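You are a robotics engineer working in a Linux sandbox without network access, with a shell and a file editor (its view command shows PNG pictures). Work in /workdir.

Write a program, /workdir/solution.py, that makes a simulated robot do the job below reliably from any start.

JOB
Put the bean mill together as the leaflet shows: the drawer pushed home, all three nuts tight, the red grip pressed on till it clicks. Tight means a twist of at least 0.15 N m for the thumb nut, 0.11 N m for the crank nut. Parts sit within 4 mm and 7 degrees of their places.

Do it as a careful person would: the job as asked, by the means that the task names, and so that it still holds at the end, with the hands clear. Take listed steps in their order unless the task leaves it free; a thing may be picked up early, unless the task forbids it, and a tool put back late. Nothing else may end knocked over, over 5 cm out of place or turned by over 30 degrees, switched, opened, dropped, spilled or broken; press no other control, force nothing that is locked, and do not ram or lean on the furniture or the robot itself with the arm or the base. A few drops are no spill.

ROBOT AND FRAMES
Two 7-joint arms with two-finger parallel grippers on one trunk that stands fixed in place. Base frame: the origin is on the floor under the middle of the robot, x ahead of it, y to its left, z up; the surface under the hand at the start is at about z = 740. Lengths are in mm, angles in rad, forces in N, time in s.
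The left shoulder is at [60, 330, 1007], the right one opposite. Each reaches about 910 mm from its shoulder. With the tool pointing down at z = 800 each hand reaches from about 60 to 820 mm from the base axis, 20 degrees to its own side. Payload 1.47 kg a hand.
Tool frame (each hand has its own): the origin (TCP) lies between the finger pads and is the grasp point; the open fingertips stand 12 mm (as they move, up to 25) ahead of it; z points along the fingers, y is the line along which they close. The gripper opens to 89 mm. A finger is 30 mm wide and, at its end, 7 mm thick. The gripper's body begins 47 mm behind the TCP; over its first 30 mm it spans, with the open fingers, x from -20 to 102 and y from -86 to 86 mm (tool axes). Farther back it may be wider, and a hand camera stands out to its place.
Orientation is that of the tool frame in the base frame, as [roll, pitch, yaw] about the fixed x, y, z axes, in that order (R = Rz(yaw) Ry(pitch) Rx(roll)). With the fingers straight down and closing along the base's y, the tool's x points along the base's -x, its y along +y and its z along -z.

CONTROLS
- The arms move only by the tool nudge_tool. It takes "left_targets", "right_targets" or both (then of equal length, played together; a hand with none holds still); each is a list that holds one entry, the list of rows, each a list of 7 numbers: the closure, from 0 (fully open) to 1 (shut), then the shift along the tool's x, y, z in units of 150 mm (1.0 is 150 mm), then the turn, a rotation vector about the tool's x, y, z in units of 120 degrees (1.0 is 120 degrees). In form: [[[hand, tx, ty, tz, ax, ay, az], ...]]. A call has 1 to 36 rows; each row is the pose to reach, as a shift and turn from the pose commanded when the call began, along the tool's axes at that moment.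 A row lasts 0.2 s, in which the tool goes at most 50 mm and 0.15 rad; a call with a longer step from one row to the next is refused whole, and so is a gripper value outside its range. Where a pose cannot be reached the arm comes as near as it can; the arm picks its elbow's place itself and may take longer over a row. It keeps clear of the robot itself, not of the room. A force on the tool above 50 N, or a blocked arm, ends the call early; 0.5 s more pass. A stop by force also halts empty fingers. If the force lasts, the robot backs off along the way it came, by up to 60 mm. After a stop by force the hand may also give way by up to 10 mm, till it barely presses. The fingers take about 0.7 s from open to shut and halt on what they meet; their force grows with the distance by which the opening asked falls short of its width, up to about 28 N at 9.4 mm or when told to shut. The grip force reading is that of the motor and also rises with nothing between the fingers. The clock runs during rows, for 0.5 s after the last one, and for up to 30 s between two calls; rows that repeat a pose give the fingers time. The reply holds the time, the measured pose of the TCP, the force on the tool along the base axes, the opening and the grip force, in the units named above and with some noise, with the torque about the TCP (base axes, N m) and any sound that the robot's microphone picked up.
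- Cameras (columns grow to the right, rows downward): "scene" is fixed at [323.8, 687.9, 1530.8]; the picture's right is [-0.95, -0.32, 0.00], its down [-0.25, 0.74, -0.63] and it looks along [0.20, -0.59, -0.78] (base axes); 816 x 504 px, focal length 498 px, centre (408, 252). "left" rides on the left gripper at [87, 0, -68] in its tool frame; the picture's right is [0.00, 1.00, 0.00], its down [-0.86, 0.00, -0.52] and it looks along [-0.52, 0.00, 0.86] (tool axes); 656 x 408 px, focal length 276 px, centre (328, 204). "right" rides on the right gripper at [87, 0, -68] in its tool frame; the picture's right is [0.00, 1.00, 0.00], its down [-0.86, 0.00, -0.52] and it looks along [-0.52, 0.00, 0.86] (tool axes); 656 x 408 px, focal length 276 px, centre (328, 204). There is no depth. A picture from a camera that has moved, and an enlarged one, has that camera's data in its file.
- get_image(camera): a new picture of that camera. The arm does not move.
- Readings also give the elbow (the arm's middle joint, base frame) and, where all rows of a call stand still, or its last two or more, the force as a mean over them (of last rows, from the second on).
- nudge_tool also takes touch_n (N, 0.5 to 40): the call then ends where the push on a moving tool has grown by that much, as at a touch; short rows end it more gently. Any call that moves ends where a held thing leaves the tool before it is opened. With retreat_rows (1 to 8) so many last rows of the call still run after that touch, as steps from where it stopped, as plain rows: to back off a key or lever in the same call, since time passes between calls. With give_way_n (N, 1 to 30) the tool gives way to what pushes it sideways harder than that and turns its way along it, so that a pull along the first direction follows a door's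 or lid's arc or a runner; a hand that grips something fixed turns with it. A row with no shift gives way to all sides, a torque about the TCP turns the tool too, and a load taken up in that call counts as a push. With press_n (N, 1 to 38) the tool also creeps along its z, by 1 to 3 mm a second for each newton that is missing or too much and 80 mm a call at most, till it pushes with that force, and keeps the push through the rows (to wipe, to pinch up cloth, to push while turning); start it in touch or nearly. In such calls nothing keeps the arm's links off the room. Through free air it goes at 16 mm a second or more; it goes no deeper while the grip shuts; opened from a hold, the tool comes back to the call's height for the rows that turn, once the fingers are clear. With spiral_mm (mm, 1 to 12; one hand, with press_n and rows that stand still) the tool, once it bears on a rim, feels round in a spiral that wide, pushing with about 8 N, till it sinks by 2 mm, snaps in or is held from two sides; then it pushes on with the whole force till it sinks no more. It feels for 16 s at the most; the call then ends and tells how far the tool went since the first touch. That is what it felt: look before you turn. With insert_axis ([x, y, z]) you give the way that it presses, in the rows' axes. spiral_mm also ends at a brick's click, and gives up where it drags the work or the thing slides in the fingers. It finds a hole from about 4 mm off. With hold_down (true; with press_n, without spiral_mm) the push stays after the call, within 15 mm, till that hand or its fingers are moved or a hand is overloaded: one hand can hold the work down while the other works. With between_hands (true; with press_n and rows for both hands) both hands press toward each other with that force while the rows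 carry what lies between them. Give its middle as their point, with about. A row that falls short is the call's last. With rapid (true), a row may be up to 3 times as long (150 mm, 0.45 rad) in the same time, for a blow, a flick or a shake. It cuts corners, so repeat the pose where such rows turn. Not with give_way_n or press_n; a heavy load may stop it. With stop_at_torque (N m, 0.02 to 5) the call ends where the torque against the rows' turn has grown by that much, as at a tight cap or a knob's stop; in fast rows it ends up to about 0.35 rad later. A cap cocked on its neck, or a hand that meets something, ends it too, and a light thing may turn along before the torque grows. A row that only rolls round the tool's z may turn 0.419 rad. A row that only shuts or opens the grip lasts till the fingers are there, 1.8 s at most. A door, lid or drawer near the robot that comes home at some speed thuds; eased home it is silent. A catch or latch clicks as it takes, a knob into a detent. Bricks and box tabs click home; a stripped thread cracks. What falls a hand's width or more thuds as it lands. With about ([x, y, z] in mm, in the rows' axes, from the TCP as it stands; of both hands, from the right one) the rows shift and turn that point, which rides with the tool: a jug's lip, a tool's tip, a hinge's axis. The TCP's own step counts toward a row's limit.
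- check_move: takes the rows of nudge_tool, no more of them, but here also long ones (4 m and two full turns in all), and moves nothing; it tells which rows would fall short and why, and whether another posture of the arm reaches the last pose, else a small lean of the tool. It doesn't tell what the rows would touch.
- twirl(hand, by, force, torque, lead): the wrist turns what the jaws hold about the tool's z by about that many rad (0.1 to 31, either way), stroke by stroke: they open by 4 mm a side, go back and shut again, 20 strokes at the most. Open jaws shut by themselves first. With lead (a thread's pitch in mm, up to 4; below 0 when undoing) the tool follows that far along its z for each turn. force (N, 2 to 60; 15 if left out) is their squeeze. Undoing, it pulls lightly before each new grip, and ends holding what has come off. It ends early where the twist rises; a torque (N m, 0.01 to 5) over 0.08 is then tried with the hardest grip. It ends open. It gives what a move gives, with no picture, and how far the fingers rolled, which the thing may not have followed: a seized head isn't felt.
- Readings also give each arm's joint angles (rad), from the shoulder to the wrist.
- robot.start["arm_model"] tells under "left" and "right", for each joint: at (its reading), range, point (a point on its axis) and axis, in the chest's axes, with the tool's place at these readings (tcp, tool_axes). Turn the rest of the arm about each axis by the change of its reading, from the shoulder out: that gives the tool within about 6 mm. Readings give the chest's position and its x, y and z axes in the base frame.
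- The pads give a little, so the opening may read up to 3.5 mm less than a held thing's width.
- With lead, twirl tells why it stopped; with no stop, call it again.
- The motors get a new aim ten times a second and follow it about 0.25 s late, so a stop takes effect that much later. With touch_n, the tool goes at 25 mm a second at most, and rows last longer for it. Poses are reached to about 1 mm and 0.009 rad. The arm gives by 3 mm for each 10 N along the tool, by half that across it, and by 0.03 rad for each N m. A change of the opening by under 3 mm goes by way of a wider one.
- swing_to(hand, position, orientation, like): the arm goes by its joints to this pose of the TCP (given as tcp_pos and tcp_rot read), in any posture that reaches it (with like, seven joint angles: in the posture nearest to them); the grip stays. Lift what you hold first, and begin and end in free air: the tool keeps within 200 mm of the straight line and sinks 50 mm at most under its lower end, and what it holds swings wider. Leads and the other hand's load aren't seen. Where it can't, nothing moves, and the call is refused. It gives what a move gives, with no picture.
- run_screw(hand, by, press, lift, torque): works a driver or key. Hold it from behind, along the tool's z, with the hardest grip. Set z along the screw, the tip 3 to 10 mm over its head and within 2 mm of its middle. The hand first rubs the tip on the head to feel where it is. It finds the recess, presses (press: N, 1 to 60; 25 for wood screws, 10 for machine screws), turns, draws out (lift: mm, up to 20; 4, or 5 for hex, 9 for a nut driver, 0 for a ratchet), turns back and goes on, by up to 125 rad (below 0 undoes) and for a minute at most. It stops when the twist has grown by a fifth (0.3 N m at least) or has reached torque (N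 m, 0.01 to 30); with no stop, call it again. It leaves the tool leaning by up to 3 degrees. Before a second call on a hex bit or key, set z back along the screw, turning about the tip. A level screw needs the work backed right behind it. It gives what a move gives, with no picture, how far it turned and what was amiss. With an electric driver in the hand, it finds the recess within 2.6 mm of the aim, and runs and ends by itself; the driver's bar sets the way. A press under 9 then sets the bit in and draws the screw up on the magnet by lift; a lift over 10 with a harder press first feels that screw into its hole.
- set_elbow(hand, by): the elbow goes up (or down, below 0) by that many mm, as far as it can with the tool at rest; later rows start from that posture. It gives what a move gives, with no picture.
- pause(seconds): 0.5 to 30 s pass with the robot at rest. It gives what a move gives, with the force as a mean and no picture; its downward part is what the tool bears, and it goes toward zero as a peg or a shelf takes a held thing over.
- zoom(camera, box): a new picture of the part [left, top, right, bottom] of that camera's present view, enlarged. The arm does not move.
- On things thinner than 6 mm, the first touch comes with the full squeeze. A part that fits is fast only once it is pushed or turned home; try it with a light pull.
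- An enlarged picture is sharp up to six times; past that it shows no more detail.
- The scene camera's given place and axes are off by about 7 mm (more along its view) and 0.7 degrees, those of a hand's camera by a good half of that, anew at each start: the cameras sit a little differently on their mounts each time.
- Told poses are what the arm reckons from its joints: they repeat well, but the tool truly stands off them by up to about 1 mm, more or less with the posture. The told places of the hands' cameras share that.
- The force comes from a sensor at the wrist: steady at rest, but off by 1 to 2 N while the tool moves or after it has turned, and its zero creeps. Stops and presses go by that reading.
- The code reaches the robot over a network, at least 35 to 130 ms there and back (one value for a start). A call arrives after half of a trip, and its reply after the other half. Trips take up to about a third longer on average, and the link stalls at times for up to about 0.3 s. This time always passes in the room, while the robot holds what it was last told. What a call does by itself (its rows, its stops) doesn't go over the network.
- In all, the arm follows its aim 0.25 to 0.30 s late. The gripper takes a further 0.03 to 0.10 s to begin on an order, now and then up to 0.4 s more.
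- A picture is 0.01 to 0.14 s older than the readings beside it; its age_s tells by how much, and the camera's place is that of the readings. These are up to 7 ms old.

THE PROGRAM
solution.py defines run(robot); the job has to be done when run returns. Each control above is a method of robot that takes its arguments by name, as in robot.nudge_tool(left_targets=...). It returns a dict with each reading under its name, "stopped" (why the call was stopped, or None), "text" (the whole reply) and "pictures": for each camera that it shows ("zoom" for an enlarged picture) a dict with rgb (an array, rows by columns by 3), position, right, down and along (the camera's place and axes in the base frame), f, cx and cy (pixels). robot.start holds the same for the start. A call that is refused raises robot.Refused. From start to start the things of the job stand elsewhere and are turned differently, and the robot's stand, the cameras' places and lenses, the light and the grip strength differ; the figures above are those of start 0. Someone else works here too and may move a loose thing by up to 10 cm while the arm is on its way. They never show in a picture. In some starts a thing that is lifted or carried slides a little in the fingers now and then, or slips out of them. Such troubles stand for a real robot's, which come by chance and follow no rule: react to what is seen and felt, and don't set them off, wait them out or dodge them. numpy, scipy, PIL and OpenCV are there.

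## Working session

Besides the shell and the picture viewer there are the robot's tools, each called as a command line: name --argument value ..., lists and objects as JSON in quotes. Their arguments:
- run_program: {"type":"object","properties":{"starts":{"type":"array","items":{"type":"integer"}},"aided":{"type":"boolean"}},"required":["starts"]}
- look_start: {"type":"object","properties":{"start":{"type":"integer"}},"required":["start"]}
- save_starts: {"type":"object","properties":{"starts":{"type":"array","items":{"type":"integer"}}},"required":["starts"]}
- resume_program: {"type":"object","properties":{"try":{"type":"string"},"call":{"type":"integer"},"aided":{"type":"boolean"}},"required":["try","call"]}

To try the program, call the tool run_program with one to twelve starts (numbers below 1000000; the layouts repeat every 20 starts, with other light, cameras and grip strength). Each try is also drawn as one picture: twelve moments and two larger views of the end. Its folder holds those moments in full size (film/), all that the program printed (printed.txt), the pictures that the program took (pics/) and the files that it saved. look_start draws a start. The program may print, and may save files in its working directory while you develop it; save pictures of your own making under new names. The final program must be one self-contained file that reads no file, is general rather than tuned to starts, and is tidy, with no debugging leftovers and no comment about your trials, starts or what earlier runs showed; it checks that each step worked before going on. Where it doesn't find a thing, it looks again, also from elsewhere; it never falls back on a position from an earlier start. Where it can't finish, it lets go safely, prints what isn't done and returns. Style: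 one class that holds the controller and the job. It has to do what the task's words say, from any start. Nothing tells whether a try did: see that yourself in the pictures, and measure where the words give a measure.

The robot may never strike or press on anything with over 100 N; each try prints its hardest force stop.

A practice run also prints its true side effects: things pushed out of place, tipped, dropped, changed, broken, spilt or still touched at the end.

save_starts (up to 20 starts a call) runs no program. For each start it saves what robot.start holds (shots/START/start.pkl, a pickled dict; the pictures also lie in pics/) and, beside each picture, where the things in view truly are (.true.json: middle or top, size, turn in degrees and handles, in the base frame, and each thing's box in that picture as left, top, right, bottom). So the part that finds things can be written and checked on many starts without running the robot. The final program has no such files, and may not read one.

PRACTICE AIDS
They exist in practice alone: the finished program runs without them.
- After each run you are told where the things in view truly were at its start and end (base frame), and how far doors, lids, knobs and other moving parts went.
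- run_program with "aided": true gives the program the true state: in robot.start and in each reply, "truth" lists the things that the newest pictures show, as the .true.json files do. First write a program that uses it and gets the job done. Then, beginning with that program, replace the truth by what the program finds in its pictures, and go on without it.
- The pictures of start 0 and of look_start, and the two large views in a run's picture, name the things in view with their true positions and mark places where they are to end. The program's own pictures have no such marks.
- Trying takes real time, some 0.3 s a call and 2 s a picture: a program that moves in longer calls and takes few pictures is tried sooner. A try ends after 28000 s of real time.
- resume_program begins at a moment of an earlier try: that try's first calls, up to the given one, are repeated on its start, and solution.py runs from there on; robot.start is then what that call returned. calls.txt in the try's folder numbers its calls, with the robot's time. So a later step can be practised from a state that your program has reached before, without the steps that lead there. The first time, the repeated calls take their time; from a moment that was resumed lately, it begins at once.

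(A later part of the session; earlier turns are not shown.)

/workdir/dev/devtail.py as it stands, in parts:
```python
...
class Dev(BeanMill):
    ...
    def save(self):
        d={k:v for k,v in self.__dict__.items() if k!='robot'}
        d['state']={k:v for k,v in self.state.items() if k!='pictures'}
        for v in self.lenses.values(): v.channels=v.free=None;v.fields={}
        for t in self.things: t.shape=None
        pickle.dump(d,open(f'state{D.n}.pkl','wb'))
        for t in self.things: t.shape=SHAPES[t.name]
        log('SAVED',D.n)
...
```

run_program --starts '[112,113,114,115,116,117,118,119,120,121,122,123]'

```text
start 112: the program ran to its end; ended at 1499 s after 483 calls; force stops 0; side effects: none; picture: runs/031_start112/film.png
truly, at the start (base frame, mm): mill stand middle [449.0, 53.0, 823.0], turned -83.0 degrees; meal drawer middle [392.0, 282.0, 756.0], turned -167.0 degrees; bearing bush middle [313.0, -30.0, 750.0], turned 151.0 degrees; mill spindle middle [536.0, -122.0, 817.0], turned -86.0 degrees; cone burr middle [537.0, 291.0, 754.0], turned 146.0 degrees; ring burr middle [582.0, 59.0, 753.0], turned -89.0 degrees; feed auger middle [370.0, 382.0, 756.0], turned -46.0 degrees; bean hopper middle [637.0, 389.0, 769.0], turned 103.0 degrees; bearing bridge middle [350.0, -265.0, 755.0], turned -59.0 degrees; mill crank middle [391.0, -116.0, 752.0], turned 6.0 degrees; thumb nut middle [543.0, -256.0, 747.0], turned 10.0 degrees; thumb nut middle [462.0, -261.0, 747.0], turned -62.0 degrees; crank nut middle [637.0, -214.0, 748.0], turned 46.0 degrees; crank grip middle [261.0, -77.0, 757.0], turned 96.0 degrees; spindle block middle [537.0, -146.0, 752.0], turned -86.0 degrees; mill leaflet middle [727.0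, 50.0, 873.0], turned -90.0 degrees
truly, at the end (base frame, mm): mill stand middle [449.0, 53.0, 823.0], turned -82.0 degrees; meal drawer middle [443.0, 53.0, 771.0], turned -82.0 degrees; bearing bush middle [459.0, 54.0, 800.0], turned 141.0 degrees; mill spindle middle [459.0, 54.0, 865.0], turned -172.0 degrees; cone burr middle [459.0, 55.0, 825.0], turned 11.0 degrees; ring burr middle [459.0, 54.0, 815.0], turned -83.0 degrees; feed auger middle [459.0, 54.0, 855.0], turned -169.0 degrees; bean hopper middle [459.0, 54.0, 851.0], turned 129.0 degrees; bearing bridge middle [459.0, 55.0, 895.0], turned 97.0 degrees; mill crank middle [465.0, 18.0, 924.0], turned -82.0 degrees; thumb nut middle [468.0, -13.0, 897.0], turned -47.0 degrees; thumb nut middle [450.0, 122.0, 898.0], turned 50.0 degrees; crank nut middle [459.0, 54.0, 932.0], turned -81.0 degrees; crank grip middle [471.0, -21.0, 935.0], turned 90.0 degrees; chilli dish middle [303.0, 490.0, 750.0], turned 90.0 degrees; sauce pot lid middle [303.0, 564.0, 745.0], turned 90.0 degrees
Trouble: the drawer does not go into its slot.
The bean mill is assembled.

start 113: the program ran to its end; ended at 1352 s after 438 calls; force stops 0; side effects: none; picture: runs/031_start113/film.png
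truly, at the start (base frame, mm): mill stand middle [523.0, -5.0, 823.0], turned -88.0 degrees; meal drawer middle [366.0, 70.0, 756.0], turned 132.0 degrees; bearing bush middle [644.0, -124.0, 750.0], turned 34.0 degrees; mill spindle middle [569.0, -155.0, 817.0], turned -84.0 degrees; cone burr middle [345.0, -226.0, 754.0], turned -139.0 degrees; ring burr middle [496.0, 202.0, 753.0], turned -133.0 degrees; feed auger middle [408.0, 215.0, 756.0], turned -168.0 degrees; bean hopper middle [639.0, 248.0, 769.0], turned -73.0 degrees; bearing bridge middle [475.0, -373.0, 755.0], turned 22.0 degrees; mill crank middle [324.0, -75.0, 752.0], turned 101.0 degrees; thumb nut middle [451.0, -191.0, 747.0], turned -2.0 degrees; thumb nut middle [705.0, -303.0, 747.0], turned 57.0 degrees; crank nut middle [417.0, -47.0, 748.0], turned -63.0 degrees; crank grip middle [632.0, -50.0, 757.0], turned -123.0 degrees; spindle block middle [572.0, -179.0, 752.0], turned -84.0 degrees; chilli dish middle [353.0, 390.0, 750.0], turned 90.0 degrees
truly, at the end (base frame, mm): mill stand middle [523.0, -5.0, 823.0], turned -88.0 degrees; meal drawer middle [517.0, -4.0, 771.0], turned -88.0 degrees; bearing bush middle [533.0, -4.0, 800.0], turned 112.0 degrees; mill spindle middle [533.0, -4.0, 865.0], turned -177.0 degrees; ring burr middle [532.0, -4.0, 815.0], turned 92.0 degrees; feed auger middle [533.0, -4.0, 855.0], turned 96.0 degrees; bean hopper middle [533.0, -4.0, 851.0], turned 21.0 degrees; bearing bridge middle [533.0, -4.0, 895.0], turned 92.0 degrees; mill crank middle [535.0, -41.0, 924.0], turned -87.0 degrees; thumb nut middle [531.0, 64.0, 898.0], turned 98.0 degrees; thumb nut middle [535.0, -72.0, 897.0], turned 110.0 degrees; crank nut middle [533.0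, -5.0, 932.0], turned -100.0 degrees; crank grip middle [538.0, -80.0, 934.0], turned -60.0 degrees; chilli dish middle [353.0, 390.0, 750.0], turned 90.0 degrees; sauce pot lid middle [353.0, 464.0, 745.0], turned 90.0 degrees; sauce pot lid middle [353.0, 540.0, 745.0], turned 90.0 degrees
Trouble: the cone burr is not where it was.
The bean mill is assembled.

start 114: the program ran to its end; ended at 1424 s after 448 calls; force stops 0; side effects: none; picture: runs/031_start114/film.png
truly, at the start (base frame, mm): mill stand middle [391.0, 24.0, 823.0], turned -94.0 degrees; meal drawer middle [268.0, 214.0, 756.0], turned 140.0 degrees; bearing bush middle [494.0, -97.0, 750.0], turned -173.0 degrees; mill spindle middle [503.0, -198.0, 817.0], turned -107.0 degrees; cone burr middle [355.0, 353.0, 754.0], turned -93.0 degrees; ring burr middle [452.0, 246.0, 753.0], turned -88.0 degrees; feed auger middle [524.0, 43.0, 756.0], turned 124.0 degrees; bean hopper middle [634.0, 330.0, 769.0], turned 146.0 degrees; bearing bridge middle [263.0, 18.0, 755.0], turned -97.0 degrees; mill crank middle [379.0, -170.0, 752.0], turned 92.0 degrees; thumb nut middle [395.0, -272.0, 747.0], turned 16.0 degrees; thumb nut middle [241.0, -323.0, 747.0], turned -55.0 degrees; crank nut middle [213.0, -169.0, 748.0], turned -36.0 degrees; crank grip middle [237.0, -108.0, 757.0], turned 78.0 degrees; spindle block middle [496.0, -221.0, 752.0], turned -107.0 degrees; mill leaflet middle [677.0, 0.0, 873.0], turned -90.0 degrees
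truly, at the end (base frame, mm): mill stand middle [390.0, 24.0, 823.0], turned -94.0 degrees; meal drawer middle [385.0, 23.0, 771.0], turned -94.0 degrees; bearing bush middle [401.0, 23.0, 800.0], turned -143.0 degrees; mill spindle middle [401.0, 23.0, 865.0], turned -96.0 degrees; cone burr middle [401.0, 23.0, 825.0], turned 178.0 degrees; ring burr middle [400.0, 23.0, 815.0], turned -95.0 degrees; feed auger middle [401.0, 23.0, 855.0], turned 87.0 degrees; bean hopper middle [401.0, 23.0, 851.0], turned -144.0 degrees; bearing bridge middle [401.0, 23.0, 895.0], turned -94.0 degrees; mill crank middle [399.0, -15.0, 923.0], turned -93.0 degrees; thumb nut middle [396.0, -45.0, 897.0], turned -44.0 degrees; thumb nut middle [405.0, 91.0, 898.0], turned -151.0 degrees; crank nut middle [401.0, 22.0, 933.0], turned 56.0 degrees; crank grip middle [397.0, -54.0, 934.0], turned 106.0 degrees; parcel tin middle [368.0, 530.0, 758.0], turned -91.0 degrees; chilli dish middle [253.0, 440.0, 750.0], turned 90.0 degrees
The bean mill is assembled.

start 115: the program ran to its end; ended at 1343 s after 417 calls; force stops 0; side effects: none; picture: runs/031_start115/film.png
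truly, at the start (base frame, mm): mill stand middle [521.0, 151.0, 823.0], turned -88.0 degrees; meal drawer middle [397.0, 345.0, 756.0], turned 167.0 degrees; bearing bush middle [648.0, 53.0, 750.0], turned 97.0 degrees; mill spindle middle [517.0, -10.0, 817.0], turned -117.0 degrees; cone burr middle [594.0, 338.0, 754.0], turned 47.0 degrees; ring burr middle [488.0, 321.0, 753.0], turned -180.0 degrees; feed auger middle [637.0, 136.0, 756.0], turned 138.0 degrees; bean hopper middle [627.0, 500.0, 769.0], turned 10.0 degrees; bearing bridge middle [387.0, 195.0, 755.0], turned -62.0 degrees; mill crank middle [532.0, -209.0, 752.0], turned -15.0 degrees; thumb nut middle [331.0, -22.0, 747.0], turned -32.0 degrees; thumb nut middle [643.0, -145.0, 747.0], turned 61.0 degrees; crank nut middle [383.0, 6.0, 748.0], turned -84.0 degrees; crank grip middle [484.0, -134.0, 757.0], turned 119.0 degrees; mill leaflet middle [780.0, 118.0, 873.0], turned -90.0 degrees; spindle block middle [506.0, -31.0, 752.0], turned -117.0 degrees
truly, at the end (base frame, mm): mill stand middle [520.0, 151.0, 823.0], turned -88.0 degrees; meal drawer middle [515.0, 150.0, 771.0], turned -88.0 degrees; bearing bush middle [530.0, 152.0, 800.0], turned -177.0 degrees; mill spindle middle [530.0, 152.0, 865.0], turned 2.0 degrees; cone burr middle [531.0, 152.0, 825.0], turned 96.0 degrees; ring burr middle [530.0, 152.0, 815.0], turned -88.0 degrees; feed auger middle [531.0, 152.0, 855.0], turned -174.0 degrees; bean hopper middle [530.0, 153.0, 851.0], turned -39.0 degrees; bearing bridge middle [531.0, 152.0, 895.0], turned -87.0 degrees; mill crank middle [532.0, 115.0, 924.0], turned -88.0 degrees; thumb nut middle [528.0, 220.0, 898.0], turned 44.0 degrees; thumb nut middle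 [533.0, 84.0, 897.0], turned 20.0 degrees; crank nut middle [530.0, 151.0, 932.0], turned 38.0 degrees; crank grip middle [534.0, 76.0, 935.0], turned 123.0 degrees; parcel tin middle [468.0, 680.0, 758.0], turned -91.0 degrees
The bean mill is assembled.

start 116: the program ran to its end; ended at 1298 s after 448 calls; force stops 0; side effects: none; picture: runs/031_start116/film.png
truly, at the start (base frame, mm): mill stand middle [629.0, 142.0, 823.0], turned 178.0 degrees; meal drawer middle [420.0, 310.0, 756.0], turned -75.0 degrees; bearing bush middle [522.0, -233.0, 750.0], turned -23.0 degrees; mill spindle middle [594.0, -84.0, 817.0], turned -93.0 degrees; cone burr middle [518.0, 342.0, 754.0], turned 37.0 degrees; ring burr middle [622.0, 307.0, 753.0], turned -175.0 degrees; feed auger middle [397.0, 217.0, 756.0], turned -108.0 degrees; bean hopper middle [800.0, 428.0, 769.0], turned 52.0 degrees; bearing bridge middle [409.0, 153.0, 755.0], turned -178.0 degrees; mill crank middle [518.0, 3.0, 752.0], turned 4.0 degrees; thumb nut middle [473.0, 226.0, 747.0], turned 122.0 degrees; thumb nut middle [683.0, -46.0, 747.0], turned -18.0 degrees; crank nut middle [399.0, -9.0, 748.0], turned -37.0 degrees; crank grip middle [511.0, -128.0, 757.0], turned -98.0 degrees; spindle block middle [593.0, -108.0, 752.0], turned -93.0 degrees
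truly, at the end (base frame, mm): mill stand middle [629.0, 142.0, 823.0], turned 178.0 degrees; meal drawer middle [630.0, 147.0, 771.0], turned 178.0 degrees; bearing bush middle [629.0, 132.0, 800.0], turned 39.0 degrees; mill spindle middle [629.0, 131.0, 865.0], turned 90.0 degrees; cone burr middle [629.0, 131.0, 825.0], turned -177.0 degrees; ring burr middle [629.0, 131.0, 815.0], turned 178.0 degrees; feed auger middle [629.0, 131.0, 855.0], turned 92.0 degrees; bean hopper middle [629.0, 131.0, 851.0], turned 7.0 degrees; bearing bridge middle [629.0, 131.0, 895.0], turned 178.0 degrees; mill crank middle [591.0, 131.0, 923.0], turned -180.0 degrees; thumb nut middle [561.0, 134.0, 897.0], turned -1.0 degrees; thumb nut middle [697.0, 130.0, 898.0], turned 61.0 degrees; crank nut middle [628.0, 131.0, 933.0], turned -106.0 degrees; crank grip middle [552.0, 131.0, 933.0], turned -53.0 degrees; chilli dish middle [403.0, 540.0, 750.0], turned 90.0 degrees; sauce pot lid middle [403.0, 614.0, 745.0], turned 90.0 degrees
The bean mill is assembled.

start 117: the program ran to its end; ended at 1253 s after 399 calls; force stops 0; side effects: none; picture: runs/031_start117/film.png
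truly, at the start (base frame, mm): mill stand middle [564.0, 8.0, 823.0], turned -15.0 degrees; meal drawer middle [426.0, 218.0, 756.0], turned 167.0 degrees; bearing bush middle [579.0, -291.0, 750.0], turned -71.0 degrees; mill spindle middle [642.0, -211.0, 817.0], turned -80.0 degrees; cone burr middle [508.0, 148.0, 754.0], turned -151.0 degrees; ring burr middle [562.0, 232.0, 753.0], turned 30.0 degrees; feed auger middle [545.0, 339.0, 756.0], turned 9.0 degrees; bean hopper middle [734.0, 326.0, 769.0], turned 87.0 degrees; bearing bridge middle [389.0, -4.0, 755.0], turned -75.0 degrees; mill crank middle [536.0, -228.0, 752.0], turned -15.0 degrees; thumb nut middle [523.0, -148.0, 747.0], turned 101.0 degrees; thumb nut middle [508.0, -342.0, 747.0], turned -16.0 degrees; crank nut middle [583.0, -134.0, 748.0], turned -93.0 degrees; crank grip middle [397.0, -185.0, 757.0], turned -49.0 degrees; spindle block middle [646.0, -235.0, 752.0], turned -80.0 degrees; mill leaflet middle [830.0, -3.0, 873.0], turned -90.0 degrees
truly, at the end (base frame, mm): mill stand middle [564.0, 8.0, 823.0], turned -15.0 degrees; meal drawer middle [563.0, 3.0, 771.0], turned -15.0 degrees; bearing bush middle [566.0, 18.0, 800.0], turned -64.0 degrees; mill spindle middle [566.0, 18.0, 865.0], turned -104.0 degrees; cone burr middle [566.0, 18.0, 825.0], turned -100.0 degrees; ring burr middle [566.0, 18.0, 815.0], turned -16.0 degrees; feed auger middle [566.0, 18.0, 855.0], turned -10.0 degrees; bean hopper middle [567.0, 19.0, 851.0], turned 56.0 degrees; bearing bridge middle [566.0, 19.0, 895.0], turned -15.0 degrees; mill crank middle [602.0, 10.0, 924.0], turned -14.0 degrees; thumb nut middle [632.0, 1.0, 897.0], turned 3.0 degrees; thumb nut middle [500.0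, 36.0, 898.0], turned 32.0 degrees; crank nut middle [567.0, 18.0, 933.0], turned -69.0 degrees; crank grip middle [640.0, 0.0, 935.0], turned -17.0 degrees; chilli dish middle [403.0, 440.0, 750.0], turned 90.0 degrees; sauce pot lid middle [403.0, 514.0, 745.0], turned 90.0 degrees
The bean mill is assembled.

start 118: the program ran to its end; ended at 1441 s after 451 calls; force stops 0; side effects: none; picture: runs/031_start118/film.png
truly, at the start (base frame, mm): mill stand middle [617.0, 137.0, 823.0], turned -90.0 degrees; meal drawer middle [470.0, 263.0, 756.0], turned -82.0 degrees; bearing bush middle [739.0, -63.0, 750.0], turned 138.0 degrees; mill spindle middle [698.0, -56.0, 817.0], turned -91.0 degrees; cone burr middle [513.0, 99.0, 754.0], turned -172.0 degrees; ring burr middle [631.0, 320.0, 753.0], turned -97.0 degrees; feed auger middle [734.0, 22.0, 756.0], turned 121.0 degrees; bean hopper middle [778.0, 429.0, 769.0], turned 72.0 degrees; bearing bridge middle [428.0, 29.0, 755.0], turned 109.0 degrees; mill crank middle [531.0, -31.0, 752.0], turned 119.0 degrees; thumb nut middle [457.0, -138.0, 747.0], turned -1.0 degrees; thumb nut middle [691.0, -233.0, 747.0], turned 101.0 degrees; crank nut middle [603.0, -37.0, 748.0], turned 99.0 degrees; crank grip middle [604.0, -146.0, 757.0], turned -36.0 degrees; chilli dish middle [453.0, 540.0, 750.0], turned 90.0 degrees
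truly, at the end (base frame, mm): mill stand middle [617.0, 137.0, 823.0], turned -90.0 degrees; meal drawer middle [612.0, 137.0, 771.0], turned -90.0 degrees; bearing bush middle [628.0, 137.0, 800.0], turned 24.0 degrees; mill spindle middle [628.0, 137.0, 865.0], turned 0.0 degrees; cone burr middle [628.0, 137.0, 825.0], turned -177.0 degrees; ring burr middle [627.0, 137.0, 815.0], turned -91.0 degrees; feed auger middle [628.0, 137.0, 855.0], turned -177.0 degrees; bean hopper middle [627.0, 137.0, 851.0], turned 25.0 degrees; bearing bridge middle [628.0, 137.0, 895.0], turned 89.0 degrees; mill crank middle [629.0, 100.0, 924.0], turned -89.0 degrees; thumb nut middle [628.0, 205.0, 898.0], turned 73.0 degrees; thumb nut middle [627.0, 69.0, 897.0], turned 35.0 degrees; crank nut middle [628.0, 136.0, 932.0], turned 162.0 degrees; crank grip middle [630.0, 61.0, 935.0], turned -36.0 degrees; chilli dish middle [453.0, 540.0, 750.0], turned 90.0 degrees; sauce pot lid middle [453.0, 614.0, 745.0], turned 90.0 degrees
Trouble: the bush is not where it was.
The bean mill is assembled.

start 119: the program ran to its end; ended at 1323 s after 410 calls; force stops 0; side effects: none; picture: runs/031_start119/film.png
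truly, at the start (base frame, mm): mill stand middle [554.0, 101.0, 823.0], turned -85.0 degrees; meal drawer middle [428.0, 92.0, 756.0], turned -176.0 degrees; bearing bush middle [703.0, 129.0, 750.0], turned -46.0 degrees; mill spindle middle [591.0, -43.0, 817.0], turned -73.0 degrees; cone burr middle [542.0, 237.0, 754.0], turned 158.0 degrees; ring burr middle [442.0, 303.0, 753.0], turned 81.0 degrees; feed auger middle [683.0, 280.0, 756.0], turned -124.0 degrees; bean hopper middle [859.0, 356.0, 769.0], turned -132.0 degrees; bearing bridge middle [466.0, -119.0, 755.0], turned 84.0 degrees; mill crank middle [683.0, -70.0, 752.0], turned -90.0 degrees; thumb nut middle [569.0, -236.0, 747.0], turned 35.0 degrees; thumb nut middle [631.0, -276.0, 747.0], turned 30.0 degrees; crank nut middle [526.0, -172.0, 748.0], turned 179.0 degrees; crank grip middle [750.0, -281.0, 757.0], turned 148.0 degrees; spindle block middle [598.0, -66.0, 752.0], turned -73.0 degrees; chilli dish middle [453.0, 490.0, 750.0], turned 90.0 degrees
truly, at the end (base frame, mm): mill stand middle [554.0, 101.0, 823.0], turned -84.0 degrees; meal drawer middle [549.0, 100.0, 771.0], turned -84.0 degrees; bearing bush middle [564.0, 102.0, 801.0], turned -35.0 degrees; mill spindle middle [565.0, 101.0, 865.0], turned -89.0 degrees; cone burr middle [565.0, 102.0, 825.0], turned -176.0 degrees; ring burr middle [564.0, 101.0, 815.0], turned 96.0 degrees; feed auger middle [565.0, 101.0, 855.0], turned -176.0 degrees; bean hopper middle [565.0, 102.0, 851.0], turned -101.0 degrees; bearing bridge middle [565.0, 101.0, 895.0], turned 96.0 degrees; mill crank middle [568.0, 64.0, 924.0], turned -86.0 degrees; thumb nut middle [557.0, 169.0, 898.0], turned 96.0 degrees; thumb nut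 middle [571.0, 34.0, 897.0], turned -29.0 degrees; crank nut middle [565.0, 100.0, 932.0], turned -154.0 degrees; crank grip middle [570.0, 25.0, 934.0], turned -178.0 degrees; chilli dish middle [453.0, 490.0, 750.0], turned 90.0 degrees; sauce pot lid middle [453.0, 564.0, 745.0], turned 90.0 degrees
Trouble: the drawer is not where it was.
Trouble: the fingers did not close on the crank.
Trouble: the fingers did not close on the crank.
The bean mill is assembled.

start 120: the program ran to its end; ended at 1256 s after 418 calls; force stops 0; side effects: none; picture: runs/031_start120/film.png
truly, at the start (base frame, mm): mill stand middle [557.0, 98.0, 823.0], turned -87.0 degrees; meal drawer middle [432.0, 411.0, 756.0], turned -52.0 degrees; bearing bush middle [612.0, -165.0, 750.0], turned 57.0 degrees; mill spindle middle [643.0, -44.0, 817.0], turned -76.0 degrees; cone burr middle [409.0, 237.0, 754.0], turned 73.0 degrees; ring burr middle [555.0, 316.0, 753.0], turned -177.0 degrees; feed auger middle [681.0, 64.0, 756.0], turned -137.0 degrees; bean hopper middle [692.0, 398.0, 769.0], turned 1.0 degrees; bearing bridge middle [394.0, -4.0, 755.0], turned -80.0 degrees; mill crank middle [533.0, -63.0, 752.0], turned -30.0 degrees; thumb nut middle [670.0, 174.0, 747.0], turned -65.0 degrees; thumb nut middle [455.0, 112.0, 747.0], turned 89.0 degrees; crank nut middle [424.0, -183.0, 748.0], turned 74.0 degrees; crank grip middle [368.0, -170.0, 757.0], turned 4.0 degrees
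truly, at the end (base frame, mm): mill stand middle [557.0, 98.0, 823.0], turned -87.0 degrees; meal drawer middle [551.0, 97.0, 771.0], turned -87.0 degrees; bearing bush middle [567.0, 99.0, 800.0], turned 50.0 degrees; mill spindle middle [567.0, 98.0, 865.0], turned -178.0 degrees; cone burr middle [567.0, 99.0, 825.0], turned -84.0 degrees; ring burr middle [566.0, 99.0, 815.0], turned 93.0 degrees; feed auger middle [567.0, 99.0, 855.0], turned 96.0 degrees; bean hopper middle [566.0, 99.0, 851.0], turned -28.0 degrees; bearing bridge middle [567.0, 99.0, 895.0], turned -87.0 degrees; mill crank middle [569.0, 61.0, 924.0], turned -87.0 degrees; thumb nut middle [563.0, 166.0, 898.0], turned -106.0 degrees; thumb nut middle [571.0, 31.0, 897.0], turned -27.0 degrees; crank nut middle [567.0, 98.0, 933.0], turned -24.0 degrees; crank grip middle [571.0, 22.0, 934.0], turned 36.0 degrees; chilli dish middle [403.0, 540.0, 750.0], turned 90.0 degrees; sauce pot lid middle [403.0, 614.0, 745.0], turned 90.0 degrees
The bean mill is assembled.

start 121: the program ran to its end; ended at 2563 s after 861 calls; force stops 0; side effects: none; picture: runs/031_start121/film.png
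truly, at the start (base frame, mm): mill stand middle [539.0, 118.0, 823.0], turned -83.0 degrees; meal drawer middle [600.0, 310.0, 756.0], turned 5.0 degrees; bearing bush middle [560.0, -81.0, 750.0], turned 7.0 degrees; mill spindle middle [644.0, -92.0, 817.0], turned -83.0 degrees; cone burr middle [374.0, 292.0, 754.0], turned 60.0 degrees; ring burr middle [490.0, 286.0, 753.0], turned 124.0 degrees; feed auger middle [650.0, 183.0, 756.0], turned 173.0 degrees; bean hopper middle [699.0, 438.0, 769.0], turned -168.0 degrees; bearing bridge middle [516.0, -22.0, 755.0], turned -180.0 degrees; mill crank middle [516.0, -191.0, 752.0], turned -57.0 degrees; thumb nut middle [682.0, 49.0, 747.0], turned -146.0 degrees; thumb nut middle [384.0, 176.0, 747.0], turned -125.0 degrees; crank nut middle [422.0, 66.0, 748.0], turned -68.0 degrees; crank grip middle [410.0, -234.0, 757.0], turned -55.0 degrees; spindle block middle [647.0, -116.0, 752.0], turned -83.0 degrees; chilli dish middle [403.0, 540.0, 750.0], turned 90.0 degrees
truly, at the end (base frame, mm): mill stand middle [539.0, 117.0, 823.0], turned -84.0 degrees; meal drawer middle [534.0, 117.0, 771.0], turned -84.0 degrees; bearing bush middle [549.0, 119.0, 800.0], turned 15.0 degrees; mill spindle middle [549.0, 119.0, 864.0], turned -83.0 degrees; cone burr middle [549.0, 119.0, 825.0], turned 5.0 degrees; ring burr middle [549.0, 118.0, 815.0], turned 94.0 degrees; feed auger middle [549.0, 119.0, 855.0], turned 94.0 degrees; bean hopper middle [550.0, 118.0, 851.0], turned -68.0 degrees; bearing bridge middle [549.0, 119.0, 895.0], turned 97.0 degrees; mill crank middle [516.0, -191.0, 752.0], turned -57.0 degrees; thumb nut middle [557.0, 51.0, 897.0], turned 124.0 degrees; thumb nut middle [541.0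, 186.0, 898.0], turned 8.0 degrees; crank nut middle [401.0, 23.0, 748.0], turned -69.0 degrees; crank grip middle [410.0, -234.0, 757.0], turned -55.0 degrees; chilli dish middle [403.0, 540.0, 750.0], turned 90.0 degrees; sauce pot lid middle [403.0, 614.0, 745.0], turned 90.0 degrees
Trouble: the thumb nut has not gone down its thread.
Trouble: no thumb nut is to be found.
Trouble: no thumb nut is to be found.
Trouble: no thumb nut is to be found.
Trouble: no thumb nut is to be found.
Trouble: no thumb nut is to be found.
Not done: tighten the second thumb nut; tighten the first thumb nut; put on the crank; put on the crank nut; tighten the crank nut; press on the grip

start 122: the program ran to its end; ended at 2425 s after 758 calls; force stops 0; side effects: none; picture: runs/031_start122/film.png
truly, at the start (base frame, mm): mill stand middle [456.0, 96.0, 823.0], turned -1.0 degrees; meal drawer middle [273.0, 52.0, 756.0], turned 175.0 degrees; bearing bush middle [590.0, -232.0, 750.0], turned -70.0 degrees; mill spindle middle [548.0, -156.0, 817.0], turned -90.0 degrees; cone burr middle [319.0, 191.0, 754.0], turned 97.0 degrees; ring burr middle [417.0, 273.0, 753.0], turned -8.0 degrees; feed auger middle [725.0, 208.0, 756.0], turned 71.0 degrees; bean hopper middle [551.0, 296.0, 769.0], turned -83.0 degrees; bearing bridge middle [402.0, -38.0, 755.0], turned 170.0 degrees; mill crank middle [408.0, -194.0, 752.0], turned 35.0 degrees; thumb nut middle [533.0, -59.0, 747.0], turned 50.0 degrees; thumb nut middle [276.0, -37.0, 747.0], turned 57.0 degrees; crank nut middle [284.0, -188.0, 748.0], turned -176.0 degrees; crank grip middle [269.0, -137.0, 757.0], turned -10.0 degrees; spindle block middle [548.0, -180.0, 752.0], turned -90.0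 degrees; mill leaflet middle [718.0, -80.0, 873.0], turned -90.0 degrees
truly, at the end (base frame, mm): mill stand middle [456.0, 97.0, 823.0], turned -1.0 degrees; meal drawer middle [456.0, 91.0, 771.0], turned -1.0 degrees; bearing bush middle [457.0, 107.0, 800.0], turned -165.0 degrees; mill spindle middle [457.0, 108.0, 865.0], turned -5.0 degrees; cone burr middle [457.0, 108.0, 825.0], turned 179.0 degrees; ring burr middle [456.0, 107.0, 815.0], turned -2.0 degrees; feed auger middle [457.0, 108.0, 855.0], turned 179.0 degrees; bean hopper middle [456.0, 107.0, 851.0], turned -13.0 degrees; bearing bridge middle [457.0, 108.0, 895.0], turned -1.0 degrees; mill crank middle [459.0, 145.0, 924.0], turned 85.0 degrees; thumb nut middle [388.0, 108.0, 898.0], turned 163.0 degrees; thumb nut middle [524.0, 105.0, 897.0], turned -10.0 degrees; crank nut middle [457.0, 108.0, 932.0], turned -27.0 degrees; crank grip middle [269.0, -137.0, 757.0], turned -10.0 degrees; chilli dish middle [303.0, 440.0, 750.0], turned 90.0 degrees; sauce pot lid middle [303.0, 514.0, 745.0], turned 90.0 degrees
Trouble: the drawer is not where it was.
Trouble: the crank nut has not gone down its thread.
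Trouble: no crank nut is to be found.
Trouble: the crank nut is not where it was.
Trouble: no crank nut is to be found.
Trouble: the crank nut is not where it was.
Trouble: the crank nut is not where it was.
Not done: press on the grip

start 123: the program ran to its end; ended at 1198 s after 392 calls; force stops 0; side effects: none; picture: runs/031_start123/film.png
truly, at the start (base frame, mm): mill stand middle [555.0, 112.0, 823.0], turned -90.0 degrees; meal drawer middle [424.0, 246.0, 756.0], turned -89.0 degrees; bearing bush middle [559.0, -93.0, 750.0], turned 69.0 degrees; mill spindle middle [665.0, -28.0, 817.0], turned -100.0 degrees; cone burr middle [429.0, 329.0, 754.0], turned -175.0 degrees; ring burr middle [623.0, 279.0, 753.0], turned 154.0 degrees; feed auger middle [672.0, 77.0, 756.0], turned -150.0 degrees; bean hopper middle [667.0, 436.0, 769.0], turned 55.0 degrees; bearing bridge middle [396.0, 96.0, 755.0], turned -101.0 degrees; mill crank middle [502.0, -177.0, 752.0], turned -82.0 degrees; thumb nut middle [402.0, -44.0, 747.0], turned -32.0 degrees; thumb nut middle [500.0, -36.0, 747.0], turned -82.0 degrees; crank nut middle [658.0, -240.0, 748.0], turned -43.0 degrees; crank grip middle [433.0, -241.0, 757.0], turned -38.0 degrees; spindle block middle [661.0, -51.0, 752.0], turned -100.0 degrees
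truly, at the end (base frame, mm): mill stand middle [555.0, 112.0, 823.0], turned -90.0 degrees; meal drawer middle [549.0, 111.0, 771.0], turned -90.0 degrees; bearing bush middle [565.0, 112.0, 801.0], turned 72.0 degrees; mill spindle middle [565.0, 111.0, 865.0], turned -90.0 degrees; cone burr middle [565.0, 112.0, 825.0], turned 93.0 degrees; ring burr middle [565.0, 112.0, 815.0], turned 90.0 degrees; feed auger middle [565.0, 112.0, 855.0], turned -177.0 degrees; bean hopper middle [564.0, 113.0, 851.0], turned 42.0 degrees; bearing bridge middle [564.0, 112.0, 895.0], turned -90.0 degrees; mill crank middle [565.0, 74.0, 924.0], turned -90.0 degrees; thumb nut middle [565.0, 180.0, 898.0], turned 53.0 degrees; thumb nut middle [565.0, 44.0, 897.0], turned -141.0 degrees; crank nut middle [565.0, 111.0, 932.0], turned -10.0 degrees; crank grip middle [565.0, 35.0, 935.0], turned -7.0 degrees; chilli dish middle [403.0, 540.0, 750.0], turned 90.0 degrees; sauce pot lid middle [403.0, 614.0, 745.0], turned 90.0 degrees
The bean mill is assembled.
```

```bash
cd /workdir; ls runs/031_start121 runs/031_start121/pics | head -20; grep -n -E "twirl" runs/031_start121/calls.txt | cut -c1-250; grep -n -E "twirl" runs/031_start122/calls.txt | cut -c1-250; head -5 runs/031_start121/calls.txt | cut -c1-300
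```

```text
runs/031_start121:
calls.txt
film
film.png
pics
printed.txt
solution.py

runs/031_start121/pics:
000_left.json
000_left.png
000_right.json
000_right.png
000_scene.json
000_scene.png
008_zoom.json
008_zoom.png
009_zoom.json
009_zoom.png
013_zoom.json
283:283 639.6 s twirl
284:284 699.6 s twirl
285:285 722.2 s twirl
297:297 799.3 s twirl
298:298 859.6 s twirl
299:299 920.7 s twirl
300:300 988.2 s twirl
301:301 1010.5 s twirl
306:306 754.4 s twirl
307:307 814.8 s twirl
308:308 834.9 s twirl
318:318 911.1 s twirl
319:319 972.4 s twirl
320:320 1007.1 s twirl
330:330 1035.7 s twirl
383:383 1202.6 s twirl
384:384 1272.2 s twirl
385:385 1292.0 s twirl
401:401 1340.9 s twirl
1 2.1 s nudge_tool
2 4.6 s nudge_tool
3 8.2 s swing_to
4 11.7 s swing_to
5 15.5 s nudge_tool
```

```bash
cd /workdir && sed -n '274,325p' runs/031_start121/calls.txt | tr '\n' ';'; echo; sed -n '376,425p' runs/031_start122/calls.txt | tr '\n' ';'; cat runs/031_start121/pics/305_zoom.json; python3 - <<'E'
from PIL import Image
import glob
def sheet(files,out,w=4):
    ims=[Image.open(f).resize((492,306)) for f in files]
    h=(len(ims)+w-1)//w
    S=Image.new('RGB',(492*w,306*h))
    for i,m in enumerate(ims): S.paste(m,(492*(i%w),306*(i//w)))
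    S.save(out)
F=[f for f in sorted(glob.glob('runs/031_start121/pics/*_zoom.png')) if 286<=int(f.split('/')[-1].split('_')[0])<=320]
print(F);sheet(F,'/tmp/a.png')
F=[f for f in sorted(glob.glob('runs/031_start122/pics/*_zoom.png')) if 386<=int(f.split('/')[-1].split('_')[0])<=420]
print(F);sheet(F,'/tmp/b.png')
E
```

```text
274 567.0 s nudge_tool;275 568.3 s nudge_tool;276 568.5 s zoom;277 571.4 s nudge_tool;278 571.5 s zoom;279 571.9 s zoom;280 574.7 s nudge_tool;281 575.8 s nudge_tool;282 576.9 s nudge_tool;283 639.6 s twirl;284 699.6 s twirl;285 722.2 s twirl;286 723.7 s nudge_tool;287 725.6 s nudge_tool;288 725.7 s zoom;289 726.0 s zoom;290 729.8 s nudge_tool;291 730.0 s zoom;292 730.3 s zoom;293 733.3 s nudge_tool;294 734.4 s nudge_tool;295 735.5 s nudge_tool;296 736.6 s nudge_tool;297 799.3 s twirl;298 859.6 s twirl;299 920.7 s twirl;300 988.2 s twirl;301 1010.5 s twirl;302 1012.0 s nudge_tool;303 1013.9 s nudge_tool;304 1014.0 s zoom;305 1014.4 s zoom;306 1015.9 s nudge_tool;307 1021.7 s nudge_tool;308 1021.8 s zoom;309 1024.2 s nudge_tool;310 1024.3 s zoom;311 1026.7 s nudge_tool;312 1026.8 s zoom;313 1036.5 s nudge_tool;314 1036.7 s zoom;315 1039.0 s nudge_tool;316 1039.1 s zoom;317 1041.5 s nudge_tool;318 1041.6 s zoom;319 1074.9 s nudge_tool;320 1075.1 s zoom;321 1075.2 s zoom;322 1077.8 s nudge_tool;323 1077.9 s zoom;324 1078.1 s zoom;325 1080.7 s nudge_tool;
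376 1127.2 s nudge_tool;377 1132.7 s nudge_tool;378 1137.1 s nudge_tool;379 1137.2 s zoom;380 1137.5 s zoom;381 1140.5 s nudge_tool;382 1141.6 s nudge_tool;383 1202.6 s twirl;384 1272.2 s twirl;385 1292.0 s twirl;386 1293.5 s nudge_tool;387 1295.3 s nudge_tool;388 1295.4 s zoom;389 1295.8 s zoom;390 1300.2 s nudge_tool;391 1302.3 s nudge_tool;392 1307.7 s nudge_tool;393 1312.3 s nudge_tool;394 1312.4 s zoom;395 1312.8 s zoom;396 1317.9 s nudge_tool;397 1318.0 s zoom;398 1318.4 s zoom;399 1321.2 s nudge_tool;400 1322.2 s nudge_tool;401 1340.9 s twirl;402 1342.4 s nudge_tool;403 1344.3 s nudge_tool;404 1344.4 s zoom;405 1344.7 s zoom;406 1346.1 s nudge_tool;407 1351.7 s nudge_tool;408 1351.8 s zoom;409 1354.1 s nudge_tool;410 1354.2 s zoom;411 1356.6 s nudge_tool;412 1356.7 s zoom;413 1365.0 s nudge_tool;414 1365.2 s zoom;415 1367.5 s nudge_tool;416 1367.6 s zoom;417 1370.0 s nudge_tool;418 1370.1 s zoom;419 1404.8 s nudge_tool;420 1409.1 s nudge_tool;421 1409.2 s zoom;422 1411.6 s nudge_tool;423 1411.7 s zoom;424 1414.0 s nudge_tool;425 1414.1 s zoom;{"position": [624.8, -1.6, 1024.9], "right": [-0.6207, -0.7841, 0.0066], "down": [-0.6677, 0.533, 0.5197], "along": [-0.411, 0.3181, -0.8544], "f": 856.5, "cx": 317.9, "cy": 180.3, "age_s": 0.044}['runs/031_start121/pics/286_zoom.png', 'runs/031_start121/pics/287_zoom.png', 'runs/031_start121/pics/293_zoom.png', 'runs/031_start121/pics/295_zoom.png', 'runs/031_start121/pics/301_zoom.png', 'runs/031_start121/pics/302_zoom.png', 'runs/031_start121/pics/305_zoom.png', 'runs/031_start121/pics/306_zoom.png', 'runs/031_start121/pics/314_zoom.png', 'runs/031_start121/pics/316_zoom.png', 'runs/031_start121/pics/317_zoom.png']
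['runs/031_start122/pics/387_zoom.png', 'runs/031_start122/pics/388_zoom.png', 'runs/031_start122/pics/390_zoom.png', 'runs/031_start122/pics/391_zoom.png', 'runs/031_start122/pics/397_zoom.png', 'runs/031_start122/pics/401_zoom.png', 'runs/031_start122/pics/407_zoom.png', 'runs/031_start122/pics/408_zoom.png', 'runs/031_start122/pics/410_zoom.png', 'runs/031_start122/pics/411_zoom.png', 'runs/031_start122/pics/420_zoom.png']
```

View /tmp/a.png

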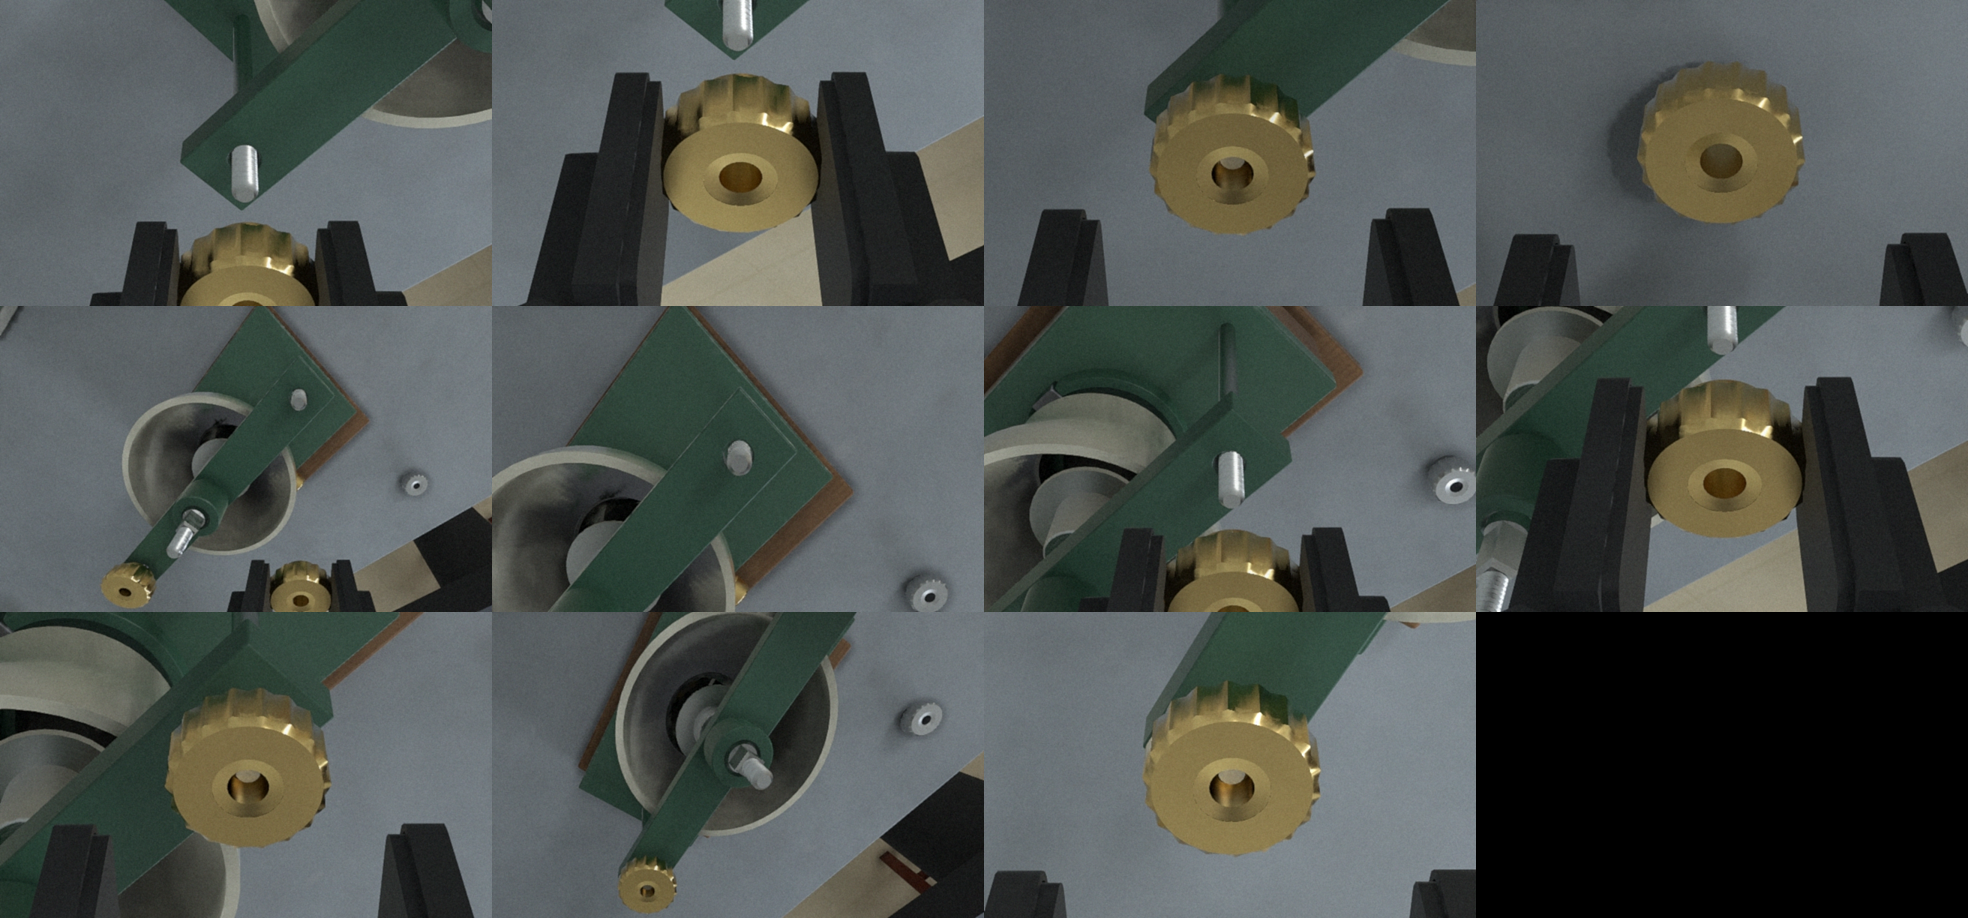

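View /tmp/b.png

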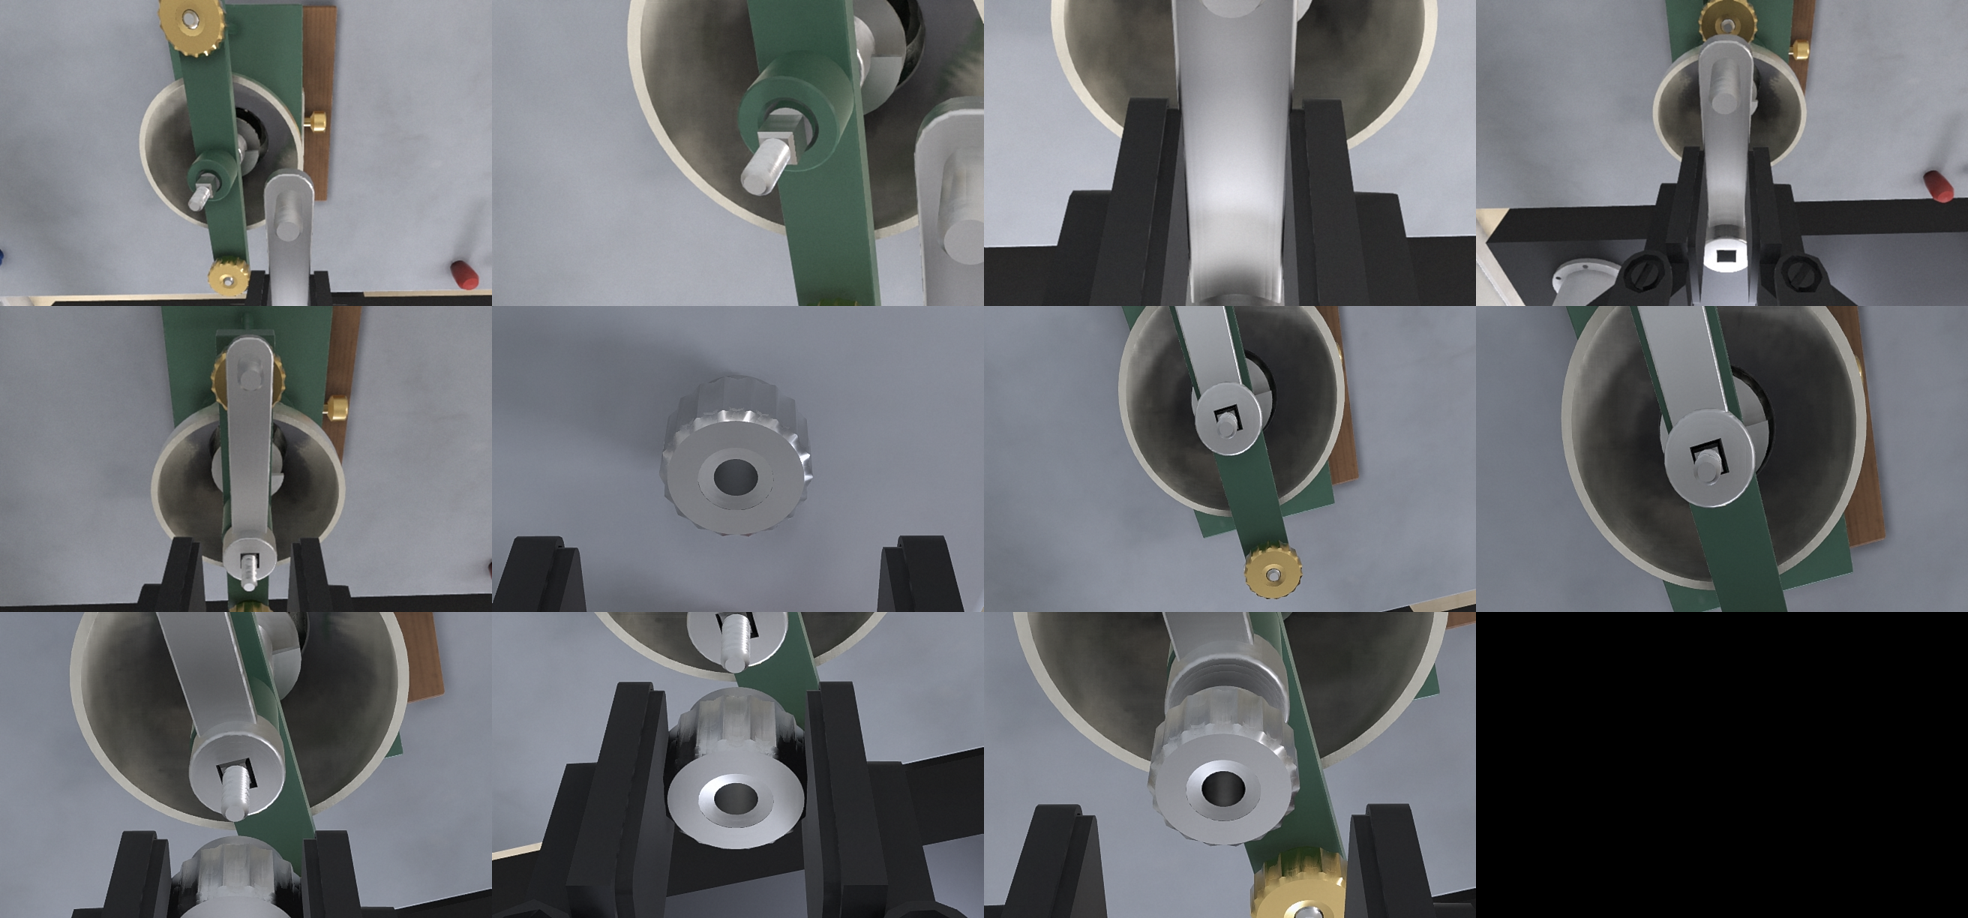

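```bash
cd /workdir && cat > dev/bycall.py <<'E'
import sys,glob
from PIL import Image,ImageDraw
def mapping(run):
    calls=[int(l.split()[0]) for l in open(f'/workdir/runs/{run}/calls.txt') if l.split()[-1]=='zoom']
    F=sorted(glob.glob(f'/workdir/runs/{run}/pics/*_zoom.png'),key=lambda f:int(f.split('/')[-1].split('_')[0]))
    return dict(zip(calls,F)),len(calls),len(F)
if __name__=='__main__':
    run,a,b,out=sys.argv[1],int(sys.argv[2]),int(sys.argv[3]),sys.argv[4]
    M,n,m=mapping(run);print(n,m)
    S=[(c,f) for c,f in M.items() if a<=c<=b];w=4
    I=Image.new('RGB',(492*w,306*((len(S)+w-1)//w)))
    for i,(c,f) in enumerate(S):
        im=Image.open(f).resize((492,306));ImageDraw.Draw(im).text((4,4),str(c),fill=(255,255,0));I.paste(im,(492*(i%w),306*(i//w)))
    I.save(out)
E
python3 dev/bycall.py 031_start121 278 318 /tmp/a.png; python3 dev/bycall.py 031_start122 388 418 /tmp/b.png
```

```text
400 400
313 313
```

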